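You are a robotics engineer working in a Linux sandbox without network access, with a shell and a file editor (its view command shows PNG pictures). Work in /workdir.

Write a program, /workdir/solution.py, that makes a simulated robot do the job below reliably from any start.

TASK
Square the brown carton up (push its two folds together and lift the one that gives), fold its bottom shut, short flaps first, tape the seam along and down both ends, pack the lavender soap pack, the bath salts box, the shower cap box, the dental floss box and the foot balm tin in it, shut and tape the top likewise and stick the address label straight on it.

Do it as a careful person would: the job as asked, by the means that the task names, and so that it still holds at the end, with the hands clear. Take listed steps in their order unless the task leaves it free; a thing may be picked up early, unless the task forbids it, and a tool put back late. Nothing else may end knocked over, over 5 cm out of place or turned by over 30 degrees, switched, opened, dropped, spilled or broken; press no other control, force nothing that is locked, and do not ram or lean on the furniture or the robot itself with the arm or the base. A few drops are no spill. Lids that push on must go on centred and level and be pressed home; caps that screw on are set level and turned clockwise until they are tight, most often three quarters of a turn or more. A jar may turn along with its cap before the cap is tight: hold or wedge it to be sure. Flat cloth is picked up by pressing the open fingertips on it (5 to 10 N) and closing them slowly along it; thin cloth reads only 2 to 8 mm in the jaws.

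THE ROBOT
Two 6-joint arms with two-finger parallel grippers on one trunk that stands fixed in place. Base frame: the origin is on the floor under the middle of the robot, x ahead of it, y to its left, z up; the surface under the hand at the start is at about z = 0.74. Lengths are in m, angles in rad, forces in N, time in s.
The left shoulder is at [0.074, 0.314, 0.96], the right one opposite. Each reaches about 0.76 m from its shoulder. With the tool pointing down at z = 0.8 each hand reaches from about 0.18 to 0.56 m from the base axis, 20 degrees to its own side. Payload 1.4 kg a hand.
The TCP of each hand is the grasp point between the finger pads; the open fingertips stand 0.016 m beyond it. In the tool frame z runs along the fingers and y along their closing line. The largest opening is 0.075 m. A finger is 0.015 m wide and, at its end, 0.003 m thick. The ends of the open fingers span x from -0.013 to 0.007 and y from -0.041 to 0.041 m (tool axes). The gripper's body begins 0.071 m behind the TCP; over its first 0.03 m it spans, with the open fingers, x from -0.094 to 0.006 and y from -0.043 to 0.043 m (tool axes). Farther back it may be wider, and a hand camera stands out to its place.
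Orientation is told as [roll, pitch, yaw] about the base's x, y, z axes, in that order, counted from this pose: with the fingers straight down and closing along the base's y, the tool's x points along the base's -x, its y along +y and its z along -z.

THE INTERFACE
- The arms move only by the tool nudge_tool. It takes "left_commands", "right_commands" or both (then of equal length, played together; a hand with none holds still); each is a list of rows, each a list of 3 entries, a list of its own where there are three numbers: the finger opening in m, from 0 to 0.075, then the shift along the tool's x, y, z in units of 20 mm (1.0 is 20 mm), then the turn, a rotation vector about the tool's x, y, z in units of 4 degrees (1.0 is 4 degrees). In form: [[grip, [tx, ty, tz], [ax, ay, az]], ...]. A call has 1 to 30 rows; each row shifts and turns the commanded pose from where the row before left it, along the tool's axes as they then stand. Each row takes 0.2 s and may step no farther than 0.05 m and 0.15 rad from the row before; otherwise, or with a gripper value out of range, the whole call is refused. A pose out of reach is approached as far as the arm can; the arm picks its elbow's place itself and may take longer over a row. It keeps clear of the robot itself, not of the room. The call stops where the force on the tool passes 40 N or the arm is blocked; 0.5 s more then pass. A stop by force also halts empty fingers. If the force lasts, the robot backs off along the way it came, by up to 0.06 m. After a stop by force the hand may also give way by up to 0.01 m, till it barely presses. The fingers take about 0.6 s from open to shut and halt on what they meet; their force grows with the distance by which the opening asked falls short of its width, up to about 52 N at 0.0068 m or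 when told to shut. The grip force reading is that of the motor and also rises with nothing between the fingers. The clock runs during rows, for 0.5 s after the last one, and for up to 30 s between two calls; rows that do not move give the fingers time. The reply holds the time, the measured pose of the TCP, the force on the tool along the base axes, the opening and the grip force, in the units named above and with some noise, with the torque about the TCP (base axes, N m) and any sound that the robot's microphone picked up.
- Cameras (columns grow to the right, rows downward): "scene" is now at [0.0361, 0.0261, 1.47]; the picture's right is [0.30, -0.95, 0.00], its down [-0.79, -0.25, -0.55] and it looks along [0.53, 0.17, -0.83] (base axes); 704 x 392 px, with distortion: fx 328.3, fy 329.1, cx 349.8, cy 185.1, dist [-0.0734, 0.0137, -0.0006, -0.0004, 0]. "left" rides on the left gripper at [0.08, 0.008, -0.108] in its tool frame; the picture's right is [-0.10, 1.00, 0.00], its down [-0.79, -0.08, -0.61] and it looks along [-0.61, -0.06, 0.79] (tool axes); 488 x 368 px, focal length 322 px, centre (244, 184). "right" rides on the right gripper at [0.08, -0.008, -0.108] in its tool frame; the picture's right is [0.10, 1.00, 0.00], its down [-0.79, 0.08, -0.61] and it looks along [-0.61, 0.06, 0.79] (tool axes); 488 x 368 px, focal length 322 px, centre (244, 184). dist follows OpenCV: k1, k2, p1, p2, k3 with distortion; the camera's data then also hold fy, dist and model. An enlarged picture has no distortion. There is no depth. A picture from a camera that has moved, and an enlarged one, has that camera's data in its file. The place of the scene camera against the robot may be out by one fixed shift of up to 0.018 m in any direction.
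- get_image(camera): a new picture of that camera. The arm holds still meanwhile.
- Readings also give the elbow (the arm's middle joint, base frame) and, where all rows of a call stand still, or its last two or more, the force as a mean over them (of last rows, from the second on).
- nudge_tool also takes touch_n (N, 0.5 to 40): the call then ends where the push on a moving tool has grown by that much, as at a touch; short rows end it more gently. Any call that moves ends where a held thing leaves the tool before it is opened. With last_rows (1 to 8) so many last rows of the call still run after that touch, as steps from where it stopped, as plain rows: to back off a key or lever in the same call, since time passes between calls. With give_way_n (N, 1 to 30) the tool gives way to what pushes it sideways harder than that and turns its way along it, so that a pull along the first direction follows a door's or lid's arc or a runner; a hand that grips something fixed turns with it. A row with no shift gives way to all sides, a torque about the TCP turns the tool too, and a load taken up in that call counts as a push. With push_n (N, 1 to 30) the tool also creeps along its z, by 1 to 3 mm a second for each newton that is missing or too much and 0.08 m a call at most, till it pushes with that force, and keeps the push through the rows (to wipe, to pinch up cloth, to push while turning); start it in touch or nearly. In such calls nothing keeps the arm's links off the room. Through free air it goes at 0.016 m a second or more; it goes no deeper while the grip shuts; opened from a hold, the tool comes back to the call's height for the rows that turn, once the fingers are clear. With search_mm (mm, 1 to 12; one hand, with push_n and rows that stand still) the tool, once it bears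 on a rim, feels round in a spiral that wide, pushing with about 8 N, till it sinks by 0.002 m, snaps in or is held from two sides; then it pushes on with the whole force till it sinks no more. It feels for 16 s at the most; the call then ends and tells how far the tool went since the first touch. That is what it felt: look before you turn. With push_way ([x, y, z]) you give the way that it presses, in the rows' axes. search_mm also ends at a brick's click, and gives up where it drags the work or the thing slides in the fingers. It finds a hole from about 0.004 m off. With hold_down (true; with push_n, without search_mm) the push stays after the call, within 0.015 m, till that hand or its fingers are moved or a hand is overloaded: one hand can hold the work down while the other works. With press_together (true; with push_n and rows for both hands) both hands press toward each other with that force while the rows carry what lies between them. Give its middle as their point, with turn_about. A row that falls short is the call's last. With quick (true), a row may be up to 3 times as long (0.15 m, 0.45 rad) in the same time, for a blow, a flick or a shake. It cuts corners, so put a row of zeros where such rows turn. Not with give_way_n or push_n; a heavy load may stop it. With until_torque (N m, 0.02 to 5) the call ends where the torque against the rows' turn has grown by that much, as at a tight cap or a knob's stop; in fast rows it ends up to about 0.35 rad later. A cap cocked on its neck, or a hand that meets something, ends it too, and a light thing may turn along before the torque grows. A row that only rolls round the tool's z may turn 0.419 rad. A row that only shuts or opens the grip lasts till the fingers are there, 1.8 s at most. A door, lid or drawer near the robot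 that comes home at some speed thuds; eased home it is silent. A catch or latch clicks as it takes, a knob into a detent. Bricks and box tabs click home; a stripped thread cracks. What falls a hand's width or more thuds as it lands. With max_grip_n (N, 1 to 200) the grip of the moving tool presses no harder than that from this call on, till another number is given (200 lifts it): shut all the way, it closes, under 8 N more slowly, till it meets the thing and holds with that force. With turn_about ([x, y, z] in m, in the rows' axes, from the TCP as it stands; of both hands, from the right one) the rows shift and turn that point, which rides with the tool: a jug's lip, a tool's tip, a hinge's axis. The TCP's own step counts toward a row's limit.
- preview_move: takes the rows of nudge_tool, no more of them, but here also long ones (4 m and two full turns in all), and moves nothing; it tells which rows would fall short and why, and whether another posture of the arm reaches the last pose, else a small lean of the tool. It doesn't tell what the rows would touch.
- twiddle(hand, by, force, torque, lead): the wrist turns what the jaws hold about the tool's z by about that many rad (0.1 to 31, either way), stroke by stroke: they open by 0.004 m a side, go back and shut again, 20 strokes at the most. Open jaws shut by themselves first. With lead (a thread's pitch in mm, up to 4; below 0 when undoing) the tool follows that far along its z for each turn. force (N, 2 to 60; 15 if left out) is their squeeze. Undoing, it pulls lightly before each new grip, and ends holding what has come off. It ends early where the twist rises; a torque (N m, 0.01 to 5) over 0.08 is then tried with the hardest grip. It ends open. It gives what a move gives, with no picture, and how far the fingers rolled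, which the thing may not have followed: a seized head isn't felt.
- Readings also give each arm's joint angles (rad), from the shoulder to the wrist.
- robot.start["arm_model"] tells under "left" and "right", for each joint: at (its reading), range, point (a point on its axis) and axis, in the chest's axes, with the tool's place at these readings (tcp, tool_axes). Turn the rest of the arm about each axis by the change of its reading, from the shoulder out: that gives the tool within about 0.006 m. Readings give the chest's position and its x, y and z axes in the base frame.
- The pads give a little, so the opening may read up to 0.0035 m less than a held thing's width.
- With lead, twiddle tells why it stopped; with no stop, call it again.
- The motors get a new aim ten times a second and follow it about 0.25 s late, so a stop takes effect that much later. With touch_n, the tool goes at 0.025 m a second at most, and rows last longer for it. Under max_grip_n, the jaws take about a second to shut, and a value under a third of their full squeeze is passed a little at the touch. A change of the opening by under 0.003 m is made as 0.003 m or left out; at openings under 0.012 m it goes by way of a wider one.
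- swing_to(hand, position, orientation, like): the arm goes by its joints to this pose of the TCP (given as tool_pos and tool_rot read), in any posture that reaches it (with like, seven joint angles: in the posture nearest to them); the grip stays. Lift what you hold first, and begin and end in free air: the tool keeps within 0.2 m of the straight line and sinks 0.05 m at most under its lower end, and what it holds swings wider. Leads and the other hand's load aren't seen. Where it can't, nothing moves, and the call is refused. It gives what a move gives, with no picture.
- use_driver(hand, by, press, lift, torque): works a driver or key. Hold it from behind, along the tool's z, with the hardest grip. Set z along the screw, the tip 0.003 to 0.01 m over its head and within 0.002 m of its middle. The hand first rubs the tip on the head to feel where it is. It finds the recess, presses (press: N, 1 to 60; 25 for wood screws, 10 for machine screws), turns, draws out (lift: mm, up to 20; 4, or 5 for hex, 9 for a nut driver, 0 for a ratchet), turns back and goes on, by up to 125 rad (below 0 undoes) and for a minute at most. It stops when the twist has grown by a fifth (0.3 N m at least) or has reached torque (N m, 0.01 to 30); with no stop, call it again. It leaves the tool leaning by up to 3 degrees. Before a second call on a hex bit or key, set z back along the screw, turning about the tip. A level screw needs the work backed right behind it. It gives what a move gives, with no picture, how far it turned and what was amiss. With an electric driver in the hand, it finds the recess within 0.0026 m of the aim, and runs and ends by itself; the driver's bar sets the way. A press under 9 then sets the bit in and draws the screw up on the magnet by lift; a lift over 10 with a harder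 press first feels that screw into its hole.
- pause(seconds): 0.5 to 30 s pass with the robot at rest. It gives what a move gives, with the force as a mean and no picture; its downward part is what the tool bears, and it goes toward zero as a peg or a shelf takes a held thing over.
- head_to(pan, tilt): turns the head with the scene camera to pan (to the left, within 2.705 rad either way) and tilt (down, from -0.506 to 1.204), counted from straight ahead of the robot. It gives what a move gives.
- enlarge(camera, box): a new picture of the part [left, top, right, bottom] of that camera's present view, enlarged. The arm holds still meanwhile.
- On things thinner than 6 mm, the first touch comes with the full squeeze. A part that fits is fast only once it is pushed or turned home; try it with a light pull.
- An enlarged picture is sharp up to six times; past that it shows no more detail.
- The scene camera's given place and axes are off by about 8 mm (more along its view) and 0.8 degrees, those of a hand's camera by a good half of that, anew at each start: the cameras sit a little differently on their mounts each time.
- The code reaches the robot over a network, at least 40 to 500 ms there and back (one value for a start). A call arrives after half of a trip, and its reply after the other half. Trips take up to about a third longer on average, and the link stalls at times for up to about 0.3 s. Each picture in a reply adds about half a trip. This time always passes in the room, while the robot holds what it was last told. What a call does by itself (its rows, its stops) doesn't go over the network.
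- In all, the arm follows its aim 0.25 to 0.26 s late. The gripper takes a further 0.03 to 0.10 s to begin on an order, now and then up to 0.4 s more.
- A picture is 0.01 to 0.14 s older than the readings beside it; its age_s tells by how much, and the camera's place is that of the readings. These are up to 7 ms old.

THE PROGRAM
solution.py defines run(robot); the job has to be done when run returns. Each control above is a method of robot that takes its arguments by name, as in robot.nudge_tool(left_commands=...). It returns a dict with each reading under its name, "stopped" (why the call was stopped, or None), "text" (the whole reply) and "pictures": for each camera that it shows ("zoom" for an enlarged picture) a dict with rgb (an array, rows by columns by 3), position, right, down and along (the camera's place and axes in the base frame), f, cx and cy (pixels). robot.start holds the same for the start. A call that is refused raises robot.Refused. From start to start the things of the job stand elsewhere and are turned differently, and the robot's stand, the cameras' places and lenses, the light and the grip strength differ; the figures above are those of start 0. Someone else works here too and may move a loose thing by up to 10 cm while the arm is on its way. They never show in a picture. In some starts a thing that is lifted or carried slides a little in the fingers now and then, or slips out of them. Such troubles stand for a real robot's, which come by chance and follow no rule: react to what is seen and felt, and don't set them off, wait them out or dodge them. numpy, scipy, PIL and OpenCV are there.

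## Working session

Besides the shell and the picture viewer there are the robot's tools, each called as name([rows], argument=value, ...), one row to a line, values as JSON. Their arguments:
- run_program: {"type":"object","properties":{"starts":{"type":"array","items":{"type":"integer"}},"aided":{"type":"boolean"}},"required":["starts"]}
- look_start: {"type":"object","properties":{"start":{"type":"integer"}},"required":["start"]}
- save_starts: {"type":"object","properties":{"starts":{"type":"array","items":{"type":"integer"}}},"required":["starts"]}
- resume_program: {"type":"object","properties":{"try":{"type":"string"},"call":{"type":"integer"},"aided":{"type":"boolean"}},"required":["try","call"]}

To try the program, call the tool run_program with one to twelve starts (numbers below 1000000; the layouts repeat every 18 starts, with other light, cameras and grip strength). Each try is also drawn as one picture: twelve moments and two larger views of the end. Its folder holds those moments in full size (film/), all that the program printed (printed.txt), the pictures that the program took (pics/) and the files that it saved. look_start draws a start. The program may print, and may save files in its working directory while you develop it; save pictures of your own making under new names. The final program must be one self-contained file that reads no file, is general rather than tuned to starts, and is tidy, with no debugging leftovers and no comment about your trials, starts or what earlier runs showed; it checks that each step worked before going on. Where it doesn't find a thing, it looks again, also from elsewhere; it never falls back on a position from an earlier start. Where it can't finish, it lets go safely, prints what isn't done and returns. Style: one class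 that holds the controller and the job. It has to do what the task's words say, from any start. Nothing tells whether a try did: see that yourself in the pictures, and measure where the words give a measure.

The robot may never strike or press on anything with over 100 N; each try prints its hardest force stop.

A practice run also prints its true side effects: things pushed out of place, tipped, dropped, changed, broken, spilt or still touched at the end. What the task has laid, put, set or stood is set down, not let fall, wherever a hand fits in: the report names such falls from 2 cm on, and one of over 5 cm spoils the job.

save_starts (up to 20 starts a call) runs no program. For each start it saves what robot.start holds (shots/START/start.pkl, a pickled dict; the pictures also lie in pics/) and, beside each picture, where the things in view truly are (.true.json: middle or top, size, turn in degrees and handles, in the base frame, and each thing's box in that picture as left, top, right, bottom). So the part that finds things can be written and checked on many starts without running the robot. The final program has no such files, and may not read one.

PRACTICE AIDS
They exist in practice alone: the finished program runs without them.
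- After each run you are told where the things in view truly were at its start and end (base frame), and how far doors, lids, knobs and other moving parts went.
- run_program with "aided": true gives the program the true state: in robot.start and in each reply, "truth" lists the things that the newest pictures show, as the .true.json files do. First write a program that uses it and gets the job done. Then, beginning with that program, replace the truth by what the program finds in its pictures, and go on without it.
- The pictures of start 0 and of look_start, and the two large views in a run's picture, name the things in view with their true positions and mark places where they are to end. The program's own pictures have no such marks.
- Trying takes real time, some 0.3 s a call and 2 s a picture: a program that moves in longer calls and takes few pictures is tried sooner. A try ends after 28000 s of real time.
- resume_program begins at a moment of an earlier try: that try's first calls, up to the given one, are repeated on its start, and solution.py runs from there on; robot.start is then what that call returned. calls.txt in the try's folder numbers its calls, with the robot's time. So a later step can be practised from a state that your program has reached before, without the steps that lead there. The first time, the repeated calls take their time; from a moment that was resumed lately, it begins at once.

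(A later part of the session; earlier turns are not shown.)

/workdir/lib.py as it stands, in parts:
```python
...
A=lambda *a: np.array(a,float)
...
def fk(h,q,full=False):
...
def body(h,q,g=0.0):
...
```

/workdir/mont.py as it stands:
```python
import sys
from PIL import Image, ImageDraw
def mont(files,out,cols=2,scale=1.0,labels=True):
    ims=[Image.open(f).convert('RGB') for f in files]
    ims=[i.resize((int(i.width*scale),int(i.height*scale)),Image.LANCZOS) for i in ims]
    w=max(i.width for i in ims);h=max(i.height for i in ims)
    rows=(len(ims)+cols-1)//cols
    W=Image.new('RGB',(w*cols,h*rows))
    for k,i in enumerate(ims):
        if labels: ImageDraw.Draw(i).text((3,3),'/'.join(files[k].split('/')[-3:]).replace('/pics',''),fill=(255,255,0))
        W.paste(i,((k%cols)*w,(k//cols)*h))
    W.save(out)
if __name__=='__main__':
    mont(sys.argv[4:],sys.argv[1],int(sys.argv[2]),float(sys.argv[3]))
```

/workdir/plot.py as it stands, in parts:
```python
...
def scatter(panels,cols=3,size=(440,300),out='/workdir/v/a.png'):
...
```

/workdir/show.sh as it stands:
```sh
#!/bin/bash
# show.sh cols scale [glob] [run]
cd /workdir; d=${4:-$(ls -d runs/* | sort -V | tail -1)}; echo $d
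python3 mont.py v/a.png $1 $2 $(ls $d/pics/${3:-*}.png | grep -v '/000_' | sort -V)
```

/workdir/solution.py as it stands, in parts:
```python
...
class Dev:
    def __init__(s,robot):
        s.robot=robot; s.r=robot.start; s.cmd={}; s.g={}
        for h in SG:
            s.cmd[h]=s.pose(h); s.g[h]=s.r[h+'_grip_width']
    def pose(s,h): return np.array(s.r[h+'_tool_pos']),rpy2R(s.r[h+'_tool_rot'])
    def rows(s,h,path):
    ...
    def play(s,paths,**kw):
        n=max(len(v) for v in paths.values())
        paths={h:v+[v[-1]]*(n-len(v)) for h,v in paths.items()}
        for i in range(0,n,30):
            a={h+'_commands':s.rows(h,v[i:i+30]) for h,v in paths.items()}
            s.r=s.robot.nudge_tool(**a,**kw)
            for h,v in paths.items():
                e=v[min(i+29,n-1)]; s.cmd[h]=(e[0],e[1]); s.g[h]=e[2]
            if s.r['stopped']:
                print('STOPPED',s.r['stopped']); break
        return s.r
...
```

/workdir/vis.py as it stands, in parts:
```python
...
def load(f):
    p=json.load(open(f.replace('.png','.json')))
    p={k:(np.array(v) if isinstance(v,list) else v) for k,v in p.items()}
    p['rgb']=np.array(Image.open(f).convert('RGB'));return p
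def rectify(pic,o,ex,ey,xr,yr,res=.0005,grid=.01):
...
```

View /workdir/v/a.png

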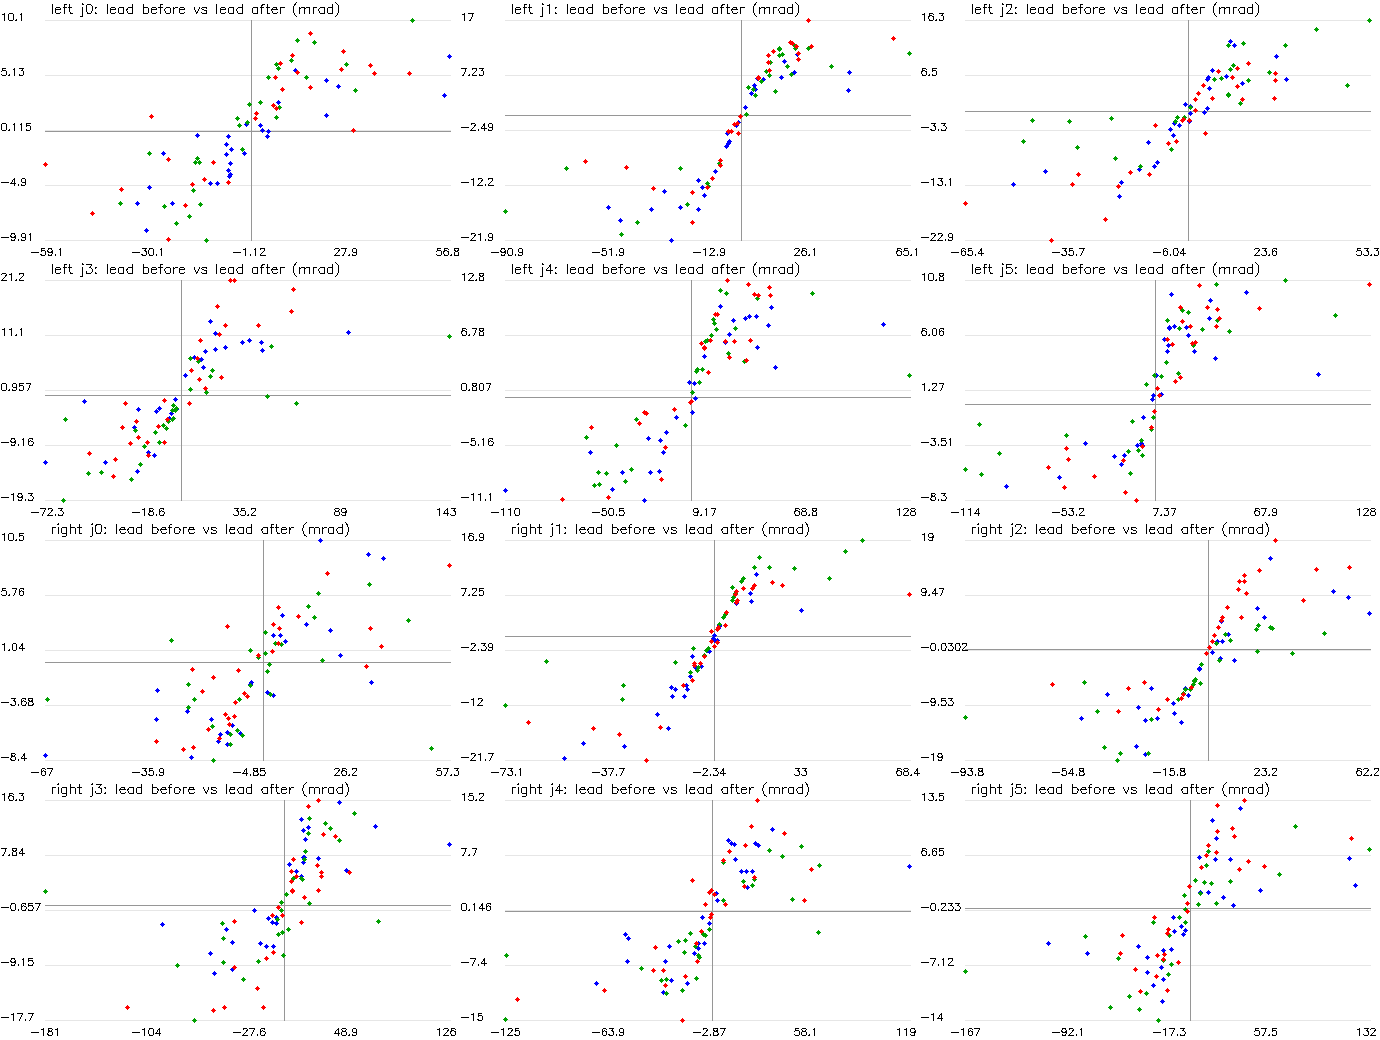

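```bash
cd /workdir
python3 - <<'EOF'
exec(open('/workdir/vis.py').read())
ims=[]
for i in (1,7):
    p=load(glob.glob(f'shots/{i}/pics/*scene.png')[0])
    ims.append(rectify(p,A(0,0,.74),-Y,X,(-.5,.8),(.1,1.0),.0018,.05))
Image.fromarray(np.hstack(ims)).save('v/a.png')
EOF
```

```text
(no output)
```

View /workdir/v/a.png

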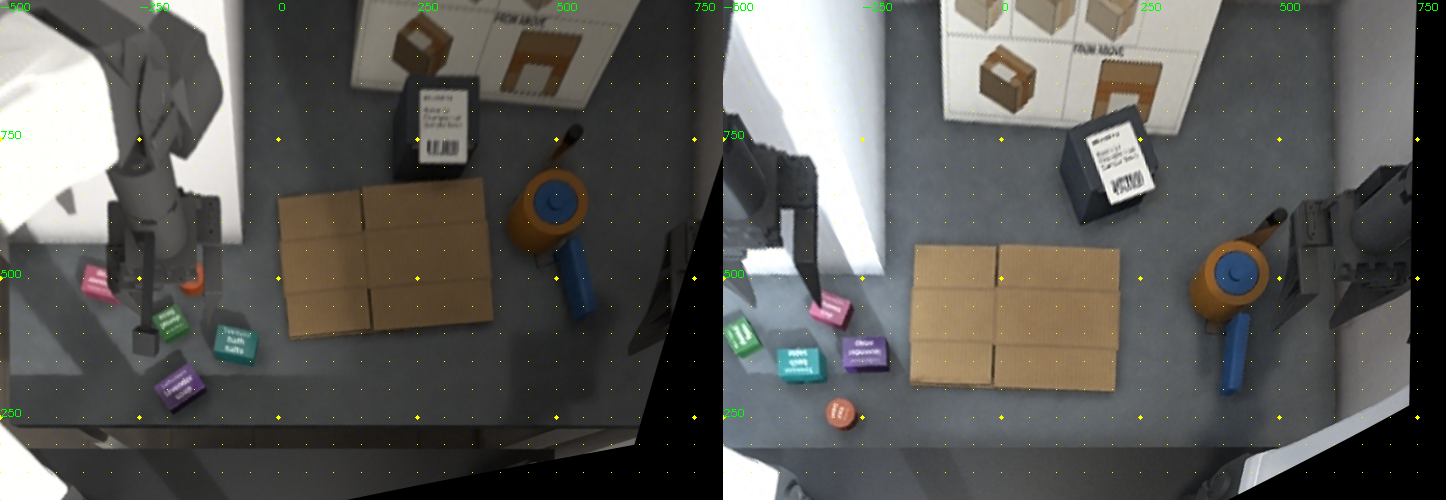

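```bash
mkdir -p /workdir/src && cd /workdir && cat > src/a_head.py <<'EOF'
import cv2
import numpy as np
from scipy.optimize import least_squares
from scipy.spatial.transform import Rotation

X, Y, Z = np.eye(3)
DEG = np.pi / 180
TABLE = 0.74
SIDE = {'left': 1, 'right': -1}
HANDS = tuple(SIDE)
DOWN = np.diag([-1.0, 1.0, -1.0])

# Arm: link lengths, joint ranges, joint stiffness and the lead that overcomes each joint's friction.
UPPER_ARM, FOREARM, FOREARM_BEND = 0.264, np.hypot(0.245, 0.06), np.arctan2(0.06, 0.245)
WRIST_DROP, WRIST_TO_TCP = 0.074, np.array([0.044, 0.0, 0.1663])
Q_MIN = np.array([-2.583, -1.536, 0.035, -1.536, 0.035, -2.059])
Q_MAX = np.array([3.019, 2.059, 3.054, 1.536, 3.107, 2.059])
STIFFNESS = np.array([80.0, 80.0, 80.0, 10.0, 10.0, 10.0])
FRICTION_LEAD = np.array([0.005, 0.012, 0.009, 0.010, 0.007, 0.006])
TIP, OPEN = 0.016, 0.075

# Balls (x, y, z, radius) that fill the palm and one finger, in tool axes.
PALM = np.array([(-.044, 0, -.135, .033), (-.044, 0, -.105, .033), (-.075, 0, -.092, .02),
                 (.08, 0, -.114, .02), (.05, 0, -.116, .008), (.02, 0, -.116, .008)]
                + [(x, y, -.072, .015) for x in (-.009, -.032, -.056, -.079) for y in (-.029, .029)])
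FINGER = np.array([(x, .011, -.054, .013) for x in (-.009, -.032, -.056, -.079)]
                  + [(-.007, .008, -.033, .01), (-.026, .008, -.033, .01), (-.045, .007, -.033, .009),
                     (-.005, .003, -.014, .007), (-.018, .003, -.014, .007), (-.031, .003, -.016, .007),
                     (-.003, .002, 0, .005), (-.015, .002, 0, .005), (-.003, .001, .012, .004)])


class Trouble(Exception):
    """A step of the job did not work."""


def vec(*values):
    return np.array(values, float)


def unit(v):
    return np.asarray(v, float) / np.linalg.norm(v, axis=-1, keepdims=True)


def turn(axis, angle):
    return Rotation.from_rotvec(unit(axis) * angle).as_matrix()


def rotvec(R):
    return Rotation.from_matrix(R).as_rotvec()


def from_rotvec(w):
    return Rotation.from_rotvec(w).as_matrix()


def wrap(angle, period=2 * np.pi):
    return (angle + period / 2) % period - period / 2


def pose(p=(0, 0, 0), R=np.eye(3)):
    T = np.eye(4)
    T[:3, :3], T[:3, 3] = R, p
    return T


def flat_pose(x, y, yaw, z=TABLE):
    return pose((x, y, z), turn(Z, yaw))


def yaw_of(T):
    return np.arctan2(T[1, 0], T[0, 0])


def inv(T):
    return pose(-T[:3, :3].T @ T[:3, 3], T[:3, :3].T)


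def apply(T, points):
    return np.asarray(points, float) @ T[:3, :3].T + T[:3, 3]


def shifted(T, by):
    return pose(T[:3, 3] + by, T[:3, :3])


def lean(azimuth, tilt, spin=0):
    """Tool axes with the fingers leaning from straight down toward an azimuth (all in degrees)."""
    return turn(Z, azimuth * DEG) @ turn(Y, -tilt * DEG) @ DOWN @ turn(Z, -spin * DEG)


def tip_at(point, R):
    return pose(np.asarray(point, float) - R[:, 2] * TIP, R)


def line(start, end, step=0.02, turn_step=0.1):
    """Poses along the straight way from start to end, without start."""
    shift, w = end[:3, 3] - start[:3, 3], rotvec(start[:3, :3].T @ end[:3, :3])
    count = max(1, int(np.ceil(max(np.linalg.norm(shift) / step, np.linalg.norm(w) / turn_step))))
    return [pose(start[:3, 3] + shift * k / count, start[:3, :3] @ from_rotvec(w * k / count))
            for k in range(1, count + 1)]


def chain(hand, q):
    """Points on the joint axes, the axes, the TCP and the tool axes for joint angles (..., 6)."""
    side, q = SIDE[hand], np.asarray(q, float)
    q0, q1, q2, q3, q4, q5 = (q[..., i, None] for i in range(6))
    out = np.cos(q0) * X - side * np.sin(q0) * Y
    across = np.cross(Z, out)

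    def raised(angle):
        return np.sin(angle) * out + np.cos(angle) * Z

    base = vec(0.06, 0.3 * side, 0.96) + 0 * out
    shoulder = base + 0.02 * out
    elbow = shoulder + UPPER_ARM * raised(q1)
    knuckle = elbow + FOREARM * raised(q1 + q2 - FOREARM_BEND)
    up, ahead = raised(q1 + q2 + q3 - np.pi), raised(q1 + q2 + q3 - np.pi / 2)
    wrist = knuckle - WRIST_DROP * up
    yaw, roll = side * (q4 - np.pi / 2), side * q5
    back = np.cos(yaw) * up - np.sin(yaw) * across
    beside = np.cos(yaw) * across + np.sin(yaw) * up
    R = np.stack([-np.cos(roll) * ahead - np.sin(roll) * beside,
                  np.cos(roll) * beside - np.sin(roll) * ahead, -back], -1)
    points = np.stack([base, shoulder, elbow, knuckle, wrist, wrist], -2)
    axes = np.stack([-side * Z + 0 * out, across, across, across, side * ahead, side * back], -2)
    return points, axes, wrist + R @ WRIST_TO_TCP, R


def forward(hand, q):
    return pose(*chain(hand, q)[2:])


def inverse(hand, T):
    """Joint angles for tool poses (..., 4, 4) and their least margin to a limit (below 0: out of reach)."""
    side, R = SIDE[hand], T[..., :3, :3]
    d = T[..., :3, 3] - R @ WRIST_TO_TCP - vec(0.06, 0.3 * side, 0.96)
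    azimuth = np.arctan2(d[..., 1], d[..., 0])
    out = np.cos(azimuth)[..., None] * X + np.sin(azimuth)[..., None] * Y
    across = np.cross(Z, out)
    back = -R[..., 2]
    pitch = np.arctan2((back * out).sum(-1), back[..., 2])
    yaw = -np.arcsin(np.clip((back * across).sum(-1), -1, 1))
    roll = np.arctan2(-(R[..., 0] * across).sum(-1), (R[..., 1] * across).sum(-1))
    r = np.hypot(d[..., 0], d[..., 1]) - 0.02 + WRIST_DROP * np.sin(pitch)
    z = d[..., 2] + WRIST_DROP * np.cos(pitch)
    cosine = (r * r + z * z - UPPER_ARM ** 2 - FOREARM ** 2) / (2 * UPPER_ARM * FOREARM)
    bend = np.arccos(np.clip(cosine, -1, 1))
    q1 = np.arctan2(r, z) - np.arctan2(FOREARM * np.sin(bend), UPPER_ARM + FOREARM * np.cos(bend))
    q2 = bend + FOREARM_BEND
    q = np.stack([-side * azimuth, q1, q2, wrap(pitch - q1 - q2 + np.pi), np.pi / 2 + side * yaw, side * roll], -1)
    margin = np.minimum(np.minimum(q - Q_MIN, Q_MAX - q).min(-1), bend - 0.25)
    return q, margin - np.maximum(np.abs(cosine) - 1, 0)


def arm_balls(hand, q, opening, extra=None):
    """Centres (..., n, 3) and radii of the balls that fill an arm and what it holds."""
    points, axes, tcp, R = chain(hand, q)
    shoulder, elbow, knuckle, wrist = (points[..., i, :] for i in range(1, 5))
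    along = unit(knuckle - elbow)
    above = np.cos(FOREARM_BEND) * np.cross(along, axes[..., 2, :]) + np.sin(FOREARM_BEND) * along
    root, ahead = elbow + 0.06 * above, axes[..., 4, :] * SIDE[hand]
    balls = [(shoulder + (elbow - shoulder) * t, .045) for t in (.3, .55, .8, 1)]
    balls += [(root + (knuckle - root) * t, r)
              for t, r in ((.1, .048), (.3, .043), (.5, .04), (.7, .037), (.85, .037), (1, .042))]
    balls += [(wrist + .062 * ahead, .042), (wrist + .05 * ahead + .04 * unit(knuckle - wrist), .04),
              (wrist, .036), (wrist + .03 * ahead, .036)]
    finger = FINGER + vec(0, opening / 2, 0, 0)
    local = np.vstack([PALM, finger, finger * vec(1, -1, 1, 1)] + ([] if extra is None else [extra]))
    centres = tcp[..., None, :] + local[:, :3] @ np.swapaxes(R, -1, -2)
    return (np.concatenate([np.stack([c for c, _ in balls], -2), centres], -2),
            np.r_[[r for _, r in balls], local[:, 3]])


def block(low, high, T=np.eye(4)):
    """An obstacle: the pose of its middle and its half sizes."""
    low, high = vec(*low), vec(*high)
    return T @ pose((low + high) / 2), (high - low) / 2


def block_distance(obstacle, points):
    T, half = obstacle
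    beyond = np.abs((points - T[:3, 3]) @ T[:3, :3]) - half
    return np.linalg.norm(np.maximum(beyond, 0), axis=-1) + np.minimum(beyond.max(-1), 0)


EOF
cat > src/b_motion.py <<'EOF'
class Packer:
    """Controls the two arms and does the packing job."""

    def __init__(self, robot):
        self.robot = robot
        self.state = dict(robot.start)
        self.random = np.random.default_rng(0)
        self.room = {'plate': block((-.2, -.41, .855), (.15, .41, .895)),
                     'mast': block((-.1, -.05, .89), (.05, .05, 1.55)),
                     'table': block((-1, -2, 0), (2, 2, TABLE))}
        self.opening = {hand: self.state[hand + '_grip_width'] for hand in HANDS}
        self.held = {hand: None for hand in HANDS}
        self.offset = {hand: np.zeros(6) for hand in HANDS}
        self.aim, self.lead, self.command = {}, {}, {}
        for hand in HANDS:
            self.restart(hand)

    # ---------------------------------------------------------------- arm control

    def read_pose(self, hand):
        axes = Rotation.from_euler('xyz', self.state[hand + '_tool_rot']).as_matrix() @ DOWN
        return pose(self.state[hand + '_tool_pos'], axes)

    def read_joints(self, hand):
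        return inverse(hand, self.read_pose(hand))[0]

    def joint_error(self, hand, q):
        """How far the links truly stand from what the motors read."""
        return self.offset[hand]

    def joints(self, hand):
        q = self.read_joints(hand)
        return q + self.joint_error(hand, q)

    def tool(self, hand):
        return forward(hand, self.joints(hand))

    def tip(self, hand):
        return apply(self.tool(hand), Z * TIP)

    def aimed(self, hand):
        return forward(hand, self.aim[hand])

    def force(self, hand):
        return vec(*self.state[hand + '_force'])

    def restart(self, hand):
        """Takes the measured pose as the commanded one, as the robot does after a stop."""
        self.command[hand] = self.read_pose(hand)
        self.aim[hand], self.lead[hand] = self.joints(hand), np.zeros(6)

    def rows_for(self, hand, steps):
        """Rows for steps of (joint angles, opening, force to push with), with friction and load fed forward."""
        rows = []
        for q, opening, push in steps:
            change = q - self.aim[hand]
            self.lead[hand] = np.clip(self.lead[hand] + 6 * change, -FRICTION_LEAD, FRICTION_LEAD)
            motors = q - self.joint_error(hand, q) + self.lead[hand]
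            if push is not None:
                points, axes, tcp, R = chain(hand, q)
                at = tcp + R @ (Z * TIP if len(push) == 3 else push[3:])
                motors = motors + np.cross(axes, at - points) @ push[:3] / STIFFNESS
            goal = forward(hand, np.clip(motors, Q_MIN + 0.01, Q_MAX - 0.01))
            parts = []
            for T in line(self.command[hand], goal, 0.049, 0.148):
                step = inv(self.command[hand]) @ T
                parts.append([float(opening), (step[:3, 3] / 0.02).tolist(),
                              (rotvec(step[:3, :3]) / (4 * DEG)).tolist()])
                self.command[hand] = T
            rows.append(parts)
            self.aim[hand], self.opening[hand] = q, opening
        return rows

    def play(self, steps, **options):
        """Plays joint steps for one hand or both together. Tells whether it went through without a stop."""
        count = max(map(len, steps.values()))
        parts = {hand: self.rows_for(hand, s + s[-1:] * (count - len(s))) for hand, s in steps.items()}
        rows = {hand: [] for hand in steps}
        for k in range(count):
            longest = max(len(parts[hand][k]) for hand in steps)
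            for hand in steps:
                part = parts[hand][k]
                rows[hand] += part + [[part[-1][0], [0, 0, 0], [0, 0, 0]]] * (longest - len(part))
        for first in range(0, max(map(len, rows.values())), 30):
            commands = {hand + '_commands': r[first:first + 30] for hand, r in rows.items()}
            self.state.update(self.robot.nudge_tool(**commands, **options))
            if self.state['stopped']:
                for hand in HANDS:
                    self.restart(hand)
                return False
        return True

    def steps(self, hand, poses, opening=None, push=None):
        q, margin = inverse(hand, np.array(poses))
        if margin.min() < 0:
            raise Trouble(f'the {hand} hand cannot reach that far')
        return [(one, self.opening[hand] if opening is None else opening, push) for one in q]

    def move(self, hand, goal, step=0.02, opening=None, push=None, **options):
        """Moves one hand in a straight line."""
        return self.play({hand: self.steps(hand, line(self.aimed(hand), goal, step), opening, push)}, **options)

    # ---------------------------------------------------------------- way finding

    def clearance(self, hand, q, ignore=(), opening=None, other=True):
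        """Least distance of the arm at joint angles (..., 6) from the room and from the other arm."""
        centres, radii = arm_balls(hand, q, self.opening[hand] if opening is None else opening, self.held[hand])
        least = np.full(centres.shape[:-2], 1.0)
        for name, obstacle in self.room.items():
            if name not in ignore:
                first = 4 if name in ('plate', 'mast') else 0
                gaps = block_distance(obstacle, centres[..., first:, :]) - radii[first:]
                least = np.minimum(least, gaps.min(-1))
        own = np.linalg.norm(centres[..., 14:, None, :] - centres[..., None, :8, :], axis=-1)
        least = np.minimum(least, (own - radii[14:, None] - radii[:8]).min((-1, -2)) + 0.01)
        if other is not False:
            mate = 'left' if hand == 'right' else 'right'
            theirs, sizes = arm_balls(mate, self.aim[mate] if other is True else other,
                                      self.opening[mate], self.held[mate])
            squares = ((centres ** 2).sum(-1)[..., None] + (theirs ** 2).sum(-1)[..., None, :]
                       - 2 * centres @ np.swapaxes(theirs, -1, -2))
            gaps = np.sqrt(np.maximum(squares, 0)) - radii[:, None] - sizes
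            least = np.minimum(least, gaps.min((-1, -2)) - 0.01)
        return least

    def plan(self, hand, goal, ignore=(), gap=0.025):
        """A way through joint space that keeps clear of everything (two trees grown toward each other)."""
        start = self.aim[hand]
        ends = np.array([start, goal])
        end_gaps = np.minimum(self.clearance(hand, ends, ignore), gap) - 0.002
        weights = vec(1, 1, 0.8, 0.5, 0.4, 0.3)

        def free(a, b):
            count = int(np.abs((b - a) * weights).max() / 0.02) + 2
            q = np.linspace(a, b, count)
            away = np.abs((q[:, None] - ends) * weights).max(-1)
            needed = np.minimum((end_gaps + 0.08 * away).min(-1), gap)
            return all((self.clearance(hand, q[i::3], ignore) >= needed[i::3]).all() for i in range(min(3, count)))

        if free(start, goal):
            return [start, goal]
        trees = [([start], [None]), ([goal], [None])]
        low = np.maximum(ends.min(0) - 0.9, Q_MIN + vec(.1, .1, .5, .1, .1, .1))
        high = np.minimum(ends.max(0) + 0.9, Q_MAX - 0.1)

        def nearest(tree, q):
            return int(np.linalg.norm((np.array(tree[0]) - q) * weights, axis=1).argmin())

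        def branch(tree, i):
            return [] if i is None else branch(tree, tree[1][i]) + [tree[0][i]]

        for attempt in range(3000):
            tree, mate = trees[attempt % 2], trees[1 - attempt % 2]
            wish = self.random.uniform(low, high)
            i = nearest(tree, wish)
            reach = wish - tree[0][i]
            new = tree[0][i] + reach * min(1, self.random.uniform(0.05, 0.4) / np.linalg.norm(reach * weights))
            if not free(tree[0][i], new):
                continue
            tree[0].append(new)
            tree[1].append(i)
            j = nearest(mate, new)
            if free(new, mate[0][j]):
                way = branch(tree, len(tree[0]) - 1) + branch(mate, j)[::-1]
                way = way[::-1] if attempt % 2 else way
                for _ in range(25):
                    if len(way) > 2:
                        a, b = sorted(self.random.choice(len(way) - 1, 2, replace=False))
                        p, q = (way[k] + (way[k + 1] - way[k]) * self.random.random() for k in (a, b))
                        if free(p, q):
                            way = way[:a + 1] + [p, q] + way[b + 1:]
                return way
        raise Trouble(f'there is no free way for the {hand} arm')

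    def travel(self, hand, goal, opening=None, ignore=(), pace=1.0):
        """Takes the hand to a pose through free air."""
        q, margin = inverse(hand, goal)
        if margin < 0:
            raise Trouble(f'the {hand} hand cannot reach that far')
        opening = self.opening[hand] if opening is None else opening
        self.opening[hand] = max(opening, self.opening[hand])
        way = self.plan(hand, q, ignore)
        fine = np.vstack([np.linspace(a, b, 40) for a, b in zip(way, way[1:])])
        _, _, tcp, R = chain(hand, fine)
        rows = np.r_[0, np.cumsum(np.maximum(np.linalg.norm(np.diff(tcp, axis=0), axis=1) / 0.04,
                                             np.linalg.norm(np.diff(R, axis=0), axis=(1, 2)) / 0.18))] / pace
        marks = rows[-1] - np.r_[np.linspace(rows[-1], 1, int(rows[-1]) + 1)[1:], 0.4, 0.1, 0]
        path = np.column_stack([np.interp(marks, rows, column) for column in fine.T])
        if not self.play({hand: [(one, opening, None) for one in path]}):
            raise Trouble(f'the {hand} arm met something on its way')

EOF
cat > src/x_dev.py <<'EOF'
    # dev helpers
    def truth(s,name):
        for t in s.state.get('truth',[]):
            if t['name']==name: return t
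    def angles(s):
        out=[]
        for t in s.state.get('truth',[]):
            if 'now' in t and abs(t['now'])>=.5: out.append(''.join(w[0] for w in t['name'].split()[2:]).upper()+'=%g'%t['now'])
            if t['name']=='brown carton': out.append(f"C{t['centre']} yaw{t['yaw']} tilt{t['tilt']}")
        return ' '.join(sorted(out))
    def dsnap(s,P,w=150):
        pic=s.dscene;d=np.array(P)-pic['position'];z=d@pic['along']
        u=vec(pic['cx']+pic['f']*(d@pic['right'])/z,pic['cy']+pic['f']*(d@pic['down'])/z);h=w*392/704
        u=np.clip(u,[w,h],[704-w,392-h])
        s.state.update(s.robot.enlarge(camera='scene',box=[int(u[0]-w),int(u[1]-h),int(u[0]+w),int(u[1]+h)]))
    def dhead(s,P):
        d=np.array(P)-vec(0.03,0,1.47)
        s.robot.head_to(pan=float(np.arctan2(d[1],d[0])),tilt=float(min(1.2,np.arctan2(-d[2],np.hypot(d[0],d[1])))))
        s.state.update(s.robot.get_image(camera='scene')); s.dscene=s.state['pictures']['scene']
    def dpic(s,h):
        s.state.update(s.robot.get_image(camera=h));return s.state['pictures'][h]
    def droom(s,col,wall=-.8):
        s.room['column']=block((col[0],col[1],.7),(1.2,.7,2));s.room['wall']=block((-1,-2,0),(2,wall,2))

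import pickle,json,time
np.set_printoptions(precision=4,suppress=True,linewidth=170)
def camT(h):
    s=SIDE[h]
    return pose(vec(.08,.008*s,-.108), np.column_stack([unit([-.10*s,.995,0]),unit([-.7886,-.079*s,-.61]),unit([-.607,-.061*s,.7923])]))
def r1(a,k=1e3): return [int(round(float(x)*k)) for x in np.ravel(a)]
EOF
cat > mk.sh <<'EOF'
#!/bin/bash
cd /workdir; cat src/[a-w]_*.py src/x_dev.py "$@" > solution.py; python3 -m py_compile solution.py
EOF
cat > t.py <<'EOF'
import glob
exec(''.join(open(f).read() for f in sorted(glob.glob('/workdir/src/[a-x]_*.py'))))
from PIL import Image
def load(f):
    p=json.load(open(f.replace('.png','.json')))
    p={k:(np.array(v) if isinstance(v,list) else v) for k,v in p.items()}
    p['rgb']=np.array(Image.open(f).convert('RGB'));return p
class Fake:
    def __init__(s,i): s.start=pickle.load(open(f'/workdir/shots/{i}/start.pkl','rb'))
def lastfile(n,run='*'): return sorted(glob.glob(f'/workdir/runs/{run}*/**/{n}',recursive=True))[-1]
EOF
python3 - <<'EOF'
import lib
exec(open('/workdir/t.py').read())
rng=np.random.default_rng(0)
for h in HANDS:
    for i in range(3):
        q=rng.uniform(Q_MIN+.3,Q_MAX-.3);q[0]*=.4;q[1]=abs(q[1])*.4;q[2]=1.5
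        p,R,pts,ax=lib.fk(h,q,True);P,AX,t,R2=chain(h,q)
        c,r=lib.body(h,q,.03);c2,r2=arm_balls(h,q,.03)
        print(abs(p-t).max(),abs(R-R2).max(),abs(np.array(ax)-AX).max(),abs(np.array(pts)[:5]-P[:5]).max(),abs(inverse(h,forward(h,q))[0]-q).max(),abs(c[:14]-c2[:14]).max())
s=Packer(Fake(7));s.droom((.505,.21),-.6)
t=time.time();w=s.plan('left',inverse('left',tip_at((.42,.05,.80),lean(-60,40)))[0]);print(len(w),time.time()-t)
EOF
```

```text
2.220446049250313e-16 3.3306690738754696e-16 3.3306690738754696e-16 2.220446049250313e-16 3.0531133177191805e-16 2.220446049250313e-16
3.3306690738754696e-16 2.7755575615628914e-16 3.3306690738754696e-16 2.220446049250313e-16 6.661338147750939e-16 2.220446049250313e-16
4.440892098500626e-16 2.220446049250313e-16 1.1102230246251565e-16 1.1102230246251565e-16 4.440892098500626e-16 2.220446049250313e-16
2.7755575615628914e-16 2.220446049250313e-16 2.220446049250313e-16 2.220446049250313e-16 2.220446049250313e-16 2.220446049250313e-16
2.220446049250313e-16 3.3306690738754696e-16 3.3306690738754696e-16 4.440892098500626e-16 1.3322676295501878e-15 4.440892098500626e-16
2.7755575615628914e-16 2.220446049250313e-16 1.1102230246251565e-16 2.220446049250313e-16 2.671474153004283e-16 2.220446049250313e-16
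2 0.00482487678527832
```

```bash
cd /workdir && cat > e.py <<'EOF'
def run(robot):
    s=Packer(robot);rng=np.random.default_rng(2);L=[]
    c=s.truth('brown carton');C=flat_pose(*c['centre'][:2],c['yaw']*DEG)
    s.droom(*(((.505,.21),-.6) if c['centre'][0]<.45 else ((.56,.065),-.8)))
    s.room['stuff']=block((0,-1,0),(1,1,.82))
    M=apply(C,(.075,0,0))
    park={'left':pose((.25,.45,1.0),lean(20,10)),'right':pose((.27,-.42,1.0),lean(-10,10))}
    for h in HANDS: s.travel(h,park[h])
    s.dhead(M);L.append(('scene',None,s.dscene));s.dsnap(M,100);L.append(('zoom',None,s.state['pictures']['zoom']))
    for h in HANDS:
        n=0
        while n<14:
            az=rng.uniform(-100,100)-SIDE[h]*30;el=rng.uniform(35,88)
            d=vec(np.cos(az*DEG)*np.cos(el*DEG),np.sin(az*DEG)*np.cos(el*DEG),-np.sin(el*DEG))
            ray=camT(h)[:3,:3]@unit([0,-.22,1])
            R=turn(d,rng.uniform(0,6.3))@Rotation.align_vectors([d],[ray])[0].as_matrix()
            T=pose(M-d*rng.uniform(.3,.42)-R@camT(h)[:3,3],R)
            q,m=inverse(h,T)
            if m<.1 or s.clearance(h,q)<.04: continue
            try: s.travel(h,T)
            except Trouble as e: print(e);continue
            n+=1;pic=s.dpic(h)
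            L.append((h,{k:v for k,v in s.state.items() if k not in('pictures','text')},pic,s.aim[h]))
            print(h,r1(s.joints(h)-q),r1(s.tool(h)[:3,3]-T[:3,3]))
        s.travel(h,park[h])
    pickle.dump(L,open('cal.pkl','wb'))
EOF
./mk.sh e.py
```

```text
(no output)
```

run_program(starts=[7,1], aided=true)

```text
start 7: the program ran to its end; ended at 128 s after 65 calls; force stops 0; side effects: none; picture: runs/019_start7/film.png
truly, at the start (base frame, m): brown carton middle [0.426, 0.039, 0.742], turned -92.0 degrees; lavender soap pack middle [0.353, 0.226, 0.754], turned 92.0 degrees; brown carton inside top [0.381, 0.041, 0.818], turned -92.0 degrees; bath salts box middle [0.33, 0.336, 0.759], turned 92.0 degrees; shower cap box middle [0.433, 0.288, 0.751], turned -112.0 degrees; dental floss box middle [0.385, 0.445, 0.75], turned 28.0 degrees; foot balm tin middle [0.248, 0.269, 0.752], turned 164.0 degrees; address label middle [0.635, -0.202, 0.815], turned -69.0 degrees; blue tape gun middle [0.433, -0.408, 0.769], turned -7.0 degrees; brown carton left bottom flap middle [0.342, 0.078, 0.748], turned to 0.0 degrees (shut 90.0, open 0.0); brown carton right bottom flap middle [0.333, -0.142, 0.744], turned to -0.0 degrees (shut 90.0, open 0.0); brown carton left wall middle [0.427, 0.074, 0.748], turned to 2.0 degrees (shut 90.0, open 0.0); brown carton front bottom flap middle [0.337, 0.043, 0.742], turned to 0.0 degrees (shut 90.0, open 0.0); brown carton right wall middle [0.418, -0.146, 0.744], turned to 2.0 degrees (shut 90.0, open 0.0); brown carton back bottom flap middle [0.331, -0.107, 0.751], turned to 0.0 degrees (shut 90.0, open 0.0); brown carton back wall middle [0.419, -0.111, 0.751], turned to 178.0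 degrees (shut 90.0, open 0.0)
truly, at the end (base frame, m): brown carton middle [0.426, 0.039, 0.742], turned -92.0 degrees; lavender soap pack middle [0.353, 0.226, 0.754], turned 92.0 degrees; brown carton inside top [0.381, 0.041, 0.818], turned -92.0 degrees; bath salts box middle [0.33, 0.336, 0.759], turned 92.0 degrees; shower cap box middle [0.433, 0.288, 0.751], turned -112.0 degrees; dental floss box middle [0.385, 0.445, 0.75], turned 28.0 degrees; foot balm tin middle [0.248, 0.269, 0.752], turned 164.0 degrees; address label middle [0.635, -0.202, 0.815], turned -69.0 degrees; blue tape gun middle [0.433, -0.408, 0.769], turned -7.0 degrees; wall lamp plug middle [0.498, 0.612, 1.122], turned -90.0 degrees; brown carton right bottom flap middle [0.333, -0.142, 0.744], turned to -0.0 degrees (shut 90.0, open 0.0); brown carton right wall middle [0.418, -0.146, 0.744], turned to 2.0 degrees (shut 90.0, open 0.0); brown carton back bottom flap middle [0.331, -0.107, 0.751], turned to 0.0 degrees (shut 90.0, open 0.0); brown carton back wall middle [0.419, -0.111, 0.751], turned to 178.0 degrees (shut 90.0, open 0.0); brown carton right top flap middle [0.503, -0.149, 0.744], turned to -0.0 degrees (shut 90.0, open 0.0); wall lamp cord middle [0.495, 0.546, 1.343]
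truly, parts that move: brown carton left bottom flap turns from 90 (shut) to 0 (open) degrees: 0 at the start, 0 to 0 on the way, 0 at the end; brown carton right bottom flap turns from 90 (shut) to 0 (open) degrees: -0 at the start, -0 to -0 on the way, -0 at the end; brown carton left wall turns from 90 (shut) to 0 (open) degrees: 2 at the start, 2 to 2 on the way, 2 at the end; brown carton front bottom flap turns from 90 (shut) to 0 (open) degrees: 0 at the start, 0 to 0 on the way, 0 at the end; brown carton right wall turns from 90 (shut) to 0 (open) degrees: 2 at the start, 2 to 2 on the way, 2 at the end; brown carton back bottom flap turns from 90 (shut) to 0 (open) degrees: 0 at the start, 0 to 0 on the way, 0 at the end; brown carton back wall turns from 90 (shut) to 0 (open) degrees: 178 at the start, 178 to 178 on the way, 178 at the end; brown carton back top flap turns from 90 (shut) to 0 (open) degrees: 0 at the start, 0 to 0 on the way, 0 at the end
left [1, -4, 6, 1, -3, -1] [-1, 1, 0]
left [4, 3, 7, -7, -3, 3] [-2, 0, -3]
left [0, -13, 18, -8, 3, -1] [0, 2, 1]
left [0, 6, 3, -1, 5, -4] [0, 1, -3]
left [2, 0, 10, 3, 2, 5] [-3, 2, -3]
left [1, -9, 13, -8, 8, 1] [0, 1, 0]
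left [4, 2, 12, -10, -3, 2] [-2, -1, -4]
left [5, -3, 3, 3, 0, 1] [-2, 0, 1]
left [1, -3, 11, -9, 7, 4] [-1, 1, -2]
left [3, -5, 6, -3, -5, 4] [-2, -1, 0]
left [1, 7, 2, -3, 2, 4] [0, 0, -3]
left [-1, -6, 6, -1, 5, -1] [0, 2, 0]
left [2, 7, 1, 1, -4, 3] [-2, -1, -3]
left [0, -5, 9, -1, 3, 6] [-1, 1, 0]
right [1, 1, 1, 0, 5, -5] [0, 0, -1]
right [2, 0, 5, 0, -1, 0] [-2, 0, -1]
right [-3, -1, -6, 6, -7, 1] [0, 0, 2]
right [0, -3, 3, -5, -2, -2] [0, 0, 0]
right [2, 5, -1, -2, 4, -3] [0, 0, -2]
right [1, -1, 6, -4, -1, 1] [-1, 0, -1]
right [-1, 4, -2, 2, 4, -3] [0, -1, -1]
right [-2, -1, 3, 0, -4, -2] [-1, -1, -1]
right [-2, -2, -2, 2, 3, -10] [0, -1, 1]
right [-3, 3, 0, 1, -7, 0] [0, 0, -1]
right [-2, 2, 2, -3, -2, -1] [0, 0, -1]
right [0, -11, 10, -4, -5, -5] [-1, -1, 1]
right [1, 5, 0, -1, 5, -1] [0, 0, -2]
right [-2, -3, 3, -1, -6, -2] [-1, 0, 0]

start 1: the program ran to its end; ended at 153 s after 65 calls; force stops 0; side effects: none; picture: runs/019_start1/film.png
truly, at the start (base frame, m): brown carton middle [0.517, -0.131, 0.742], turned -85.0 degrees; lavender soap pack middle [0.289, 0.158, 0.754], turned -56.0 degrees; brown carton inside top [0.473, -0.135, 0.818], turned -85.0 degrees; bath salts box middle [0.363, 0.059, 0.759], turned -101.0 degrees; shower cap box middle [0.474, 0.295, 0.751], turned 76.0 degrees; dental floss box middle [0.406, 0.175, 0.75], turned 119.0 degrees; foot balm tin middle [0.486, 0.14, 0.752], turned 167.0 degrees; address label middle [0.692, -0.28, 0.815], turned -90.0 degrees; brown carton left bottom flap middle [0.429, -0.103, 0.748], turned to 0.0 degrees (shut 90.0, open 0.0); brown carton right bottom flap middle [0.448, -0.323, 0.744], turned to -0.0 degrees (shut 90.0, open 0.0); brown carton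 front bottom flap middle [0.428, -0.139, 0.742], turned to 0.0 degrees (shut 90.0, open 0.0); brown carton back bottom flap middle [0.441, -0.288, 0.751], turned to 0.0 degrees (shut 90.0, open 0.0); brown carton left wall middle [0.514, -0.096, 0.748], turned to 2.0 degrees (shut 90.0, open 0.0); blue tape gun middle [0.556, -0.496, 0.769], turned 14.0 degrees; brown carton left top flap middle [0.599, -0.089, 0.748], turned to 0.0 degrees (shut 90.0, open 0.0); brown carton back wall middle [0.53, -0.281, 0.751], turned to 178.0 degrees (shut 90.0, open 0.0)
truly, at the end (base frame, m): brown carton middle [0.517, -0.131, 0.742], turned -85.0 degrees; lavender soap pack middle [0.289, 0.158, 0.754], turned -56.0 degrees; brown carton inside top [0.473, -0.135, 0.818], turned -85.0 degrees; bath salts box middle [0.363, 0.059, 0.759], turned -101.0 degrees; shower cap box middle [0.474, 0.295, 0.751], turned 76.0 degrees; dental floss box middle [0.406, 0.175, 0.75], turned 119.0 degrees; foot balm tin middle [0.486, 0.14, 0.752], turned 167.0 degrees; address label middle [0.692, -0.28, 0.815], turned -90.0 degrees; brown carton right bottom flap middle [0.448, -0.323, 0.744], turned to -0.0 degrees (shut 90.0, open 0.0); brown carton back bottom flap middle [0.441, -0.288, 0.751], turned to 0.0 degrees (shut 90.0, open 0.0); brown carton back wall middle [0.53, -0.281, 0.751], turned to 178.0 degrees (shut 90.0, open 0.0); blue tape gun middle [0.556, -0.496, 0.769], turned 14.0 degrees; brown carton front bottom flap middle [0.428, -0.139, 0.742], turned to 0.0 degrees (shut 90.0, open 0.0); brown carton left bottom flap middle [0.429, -0.103, 0.748], turned to 0.0 degrees (shut 90.0, open 0.0)
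truly, parts that move: brown carton left bottom flap turns from 90 (shut) to 0 (open) degrees: 0 at the start, 0 to 0 on the way, 0 at the end; brown carton right bottom flap turns from 90 (shut) to 0 (open) degrees: -0 at the start, -0 to -0 on the way, -0 at the end; brown carton front bottom flap turns from 90 (shut) to 0 (open) degrees: 0 at the start, 0 to 0 on the way, 0 at the end; brown carton back bottom flap turns from 90 (shut) to 0 (open) degrees: 0 at the start, 0 to 0 on the way, 0 at the end; brown carton left wall turns from 90 (shut) to 0 (open) degrees: 2 at the start, 2 to 2 on the way, 2 at the end; brown carton left top flap turns from 90 (shut) to 0 (open) degrees: 0 at the start, 0 to 0 on the way, 0 at the end; brown carton back wall turns from 90 (shut) to 0 (open) degrees: 178 at the start, 178 to 178 on the way, 178 at the end; brown carton front top flap turns from 90 (shut) to 0 (open) degrees: 0 at the start, 0 to 0 on the way, 0 at the end
left [-3, -1, 0, -4, -2, 1] [2, 0, 1]
left [3, 4, 4, -1, 5, 0] [-1, 0, -4]
left [-3, 8, -3, 9, 0, -3] [0, 1, -4]
left [-1, -5, -2, 10, -1, 0] [0, 1, 2]
left [1, 11, -1, -6, 0, 3] [1, -1, -4]
left [2, -5, -8, 10, 1, 7] [-1, 0, 4]
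left [2, 7, 5, -1, 3, 0] [-1, 0, -5]
left [0, 4, 2, 7, 2, 0] [-1, 2, -3]
left [0, 1, 6, -6, -1, 3] [-1, 1, -2]
left [-1, -14, 20, -10, -1, 0] [-1, 1, 2]
left [1, -7, 16, -6, -2, 6] [-2, 1, -1]
left [1, 5, 5, -1, 1, 6] [-1, 1, -4]
left [1, -2, 5, 0, -1, 3] [-1, 1, -1]
left [-2, -2, 1, -1, -5, -4] [0, 0, 1]
right [1, 3, -9, 9, -1, -2] [0, 0, 1]
right [-4, 10, 2, -6, 0, -2] [1, -2, -5]
right [-3, -2, -7, 15, -5, 1] [-1, -1, 2]
right [0, -1, 0, 2, 2, -7] [-1, 0, 0]
right [1, 2, 1, 3, 0, 1] [-1, 0, -1]
right [-4, -6, 3, 5, -5, -4] [-1, -1, 0]
right [-2, -1, 5, 0, 0, 0] [-1, -1, -1]
right [-1, 3, 4, -5, 1, 1] [0, -1, -2]
right [0, -4, 6, -1, -1, -3] [-1, 0, 0]
right [1, -3, 8, -9, 1, -1] [0, 0, -1]
right [-1, 3, 5, -10, -5, 5] [0, 0, -3]
right [2, 0, 0, 4, -2, 0] [-1, 0, -1]
right [3, -2, -1, 5, -2, 3] [-1, 1, 1]
right [-1, 2, -1, 0, -1, -2] [0, 0, 0]
```

```bash
cd /workdir && ./show.sh 7 .41 '*[tm]' $(ls -d runs/*start7 | tail -1)
```

```text
runs/019_start7
```

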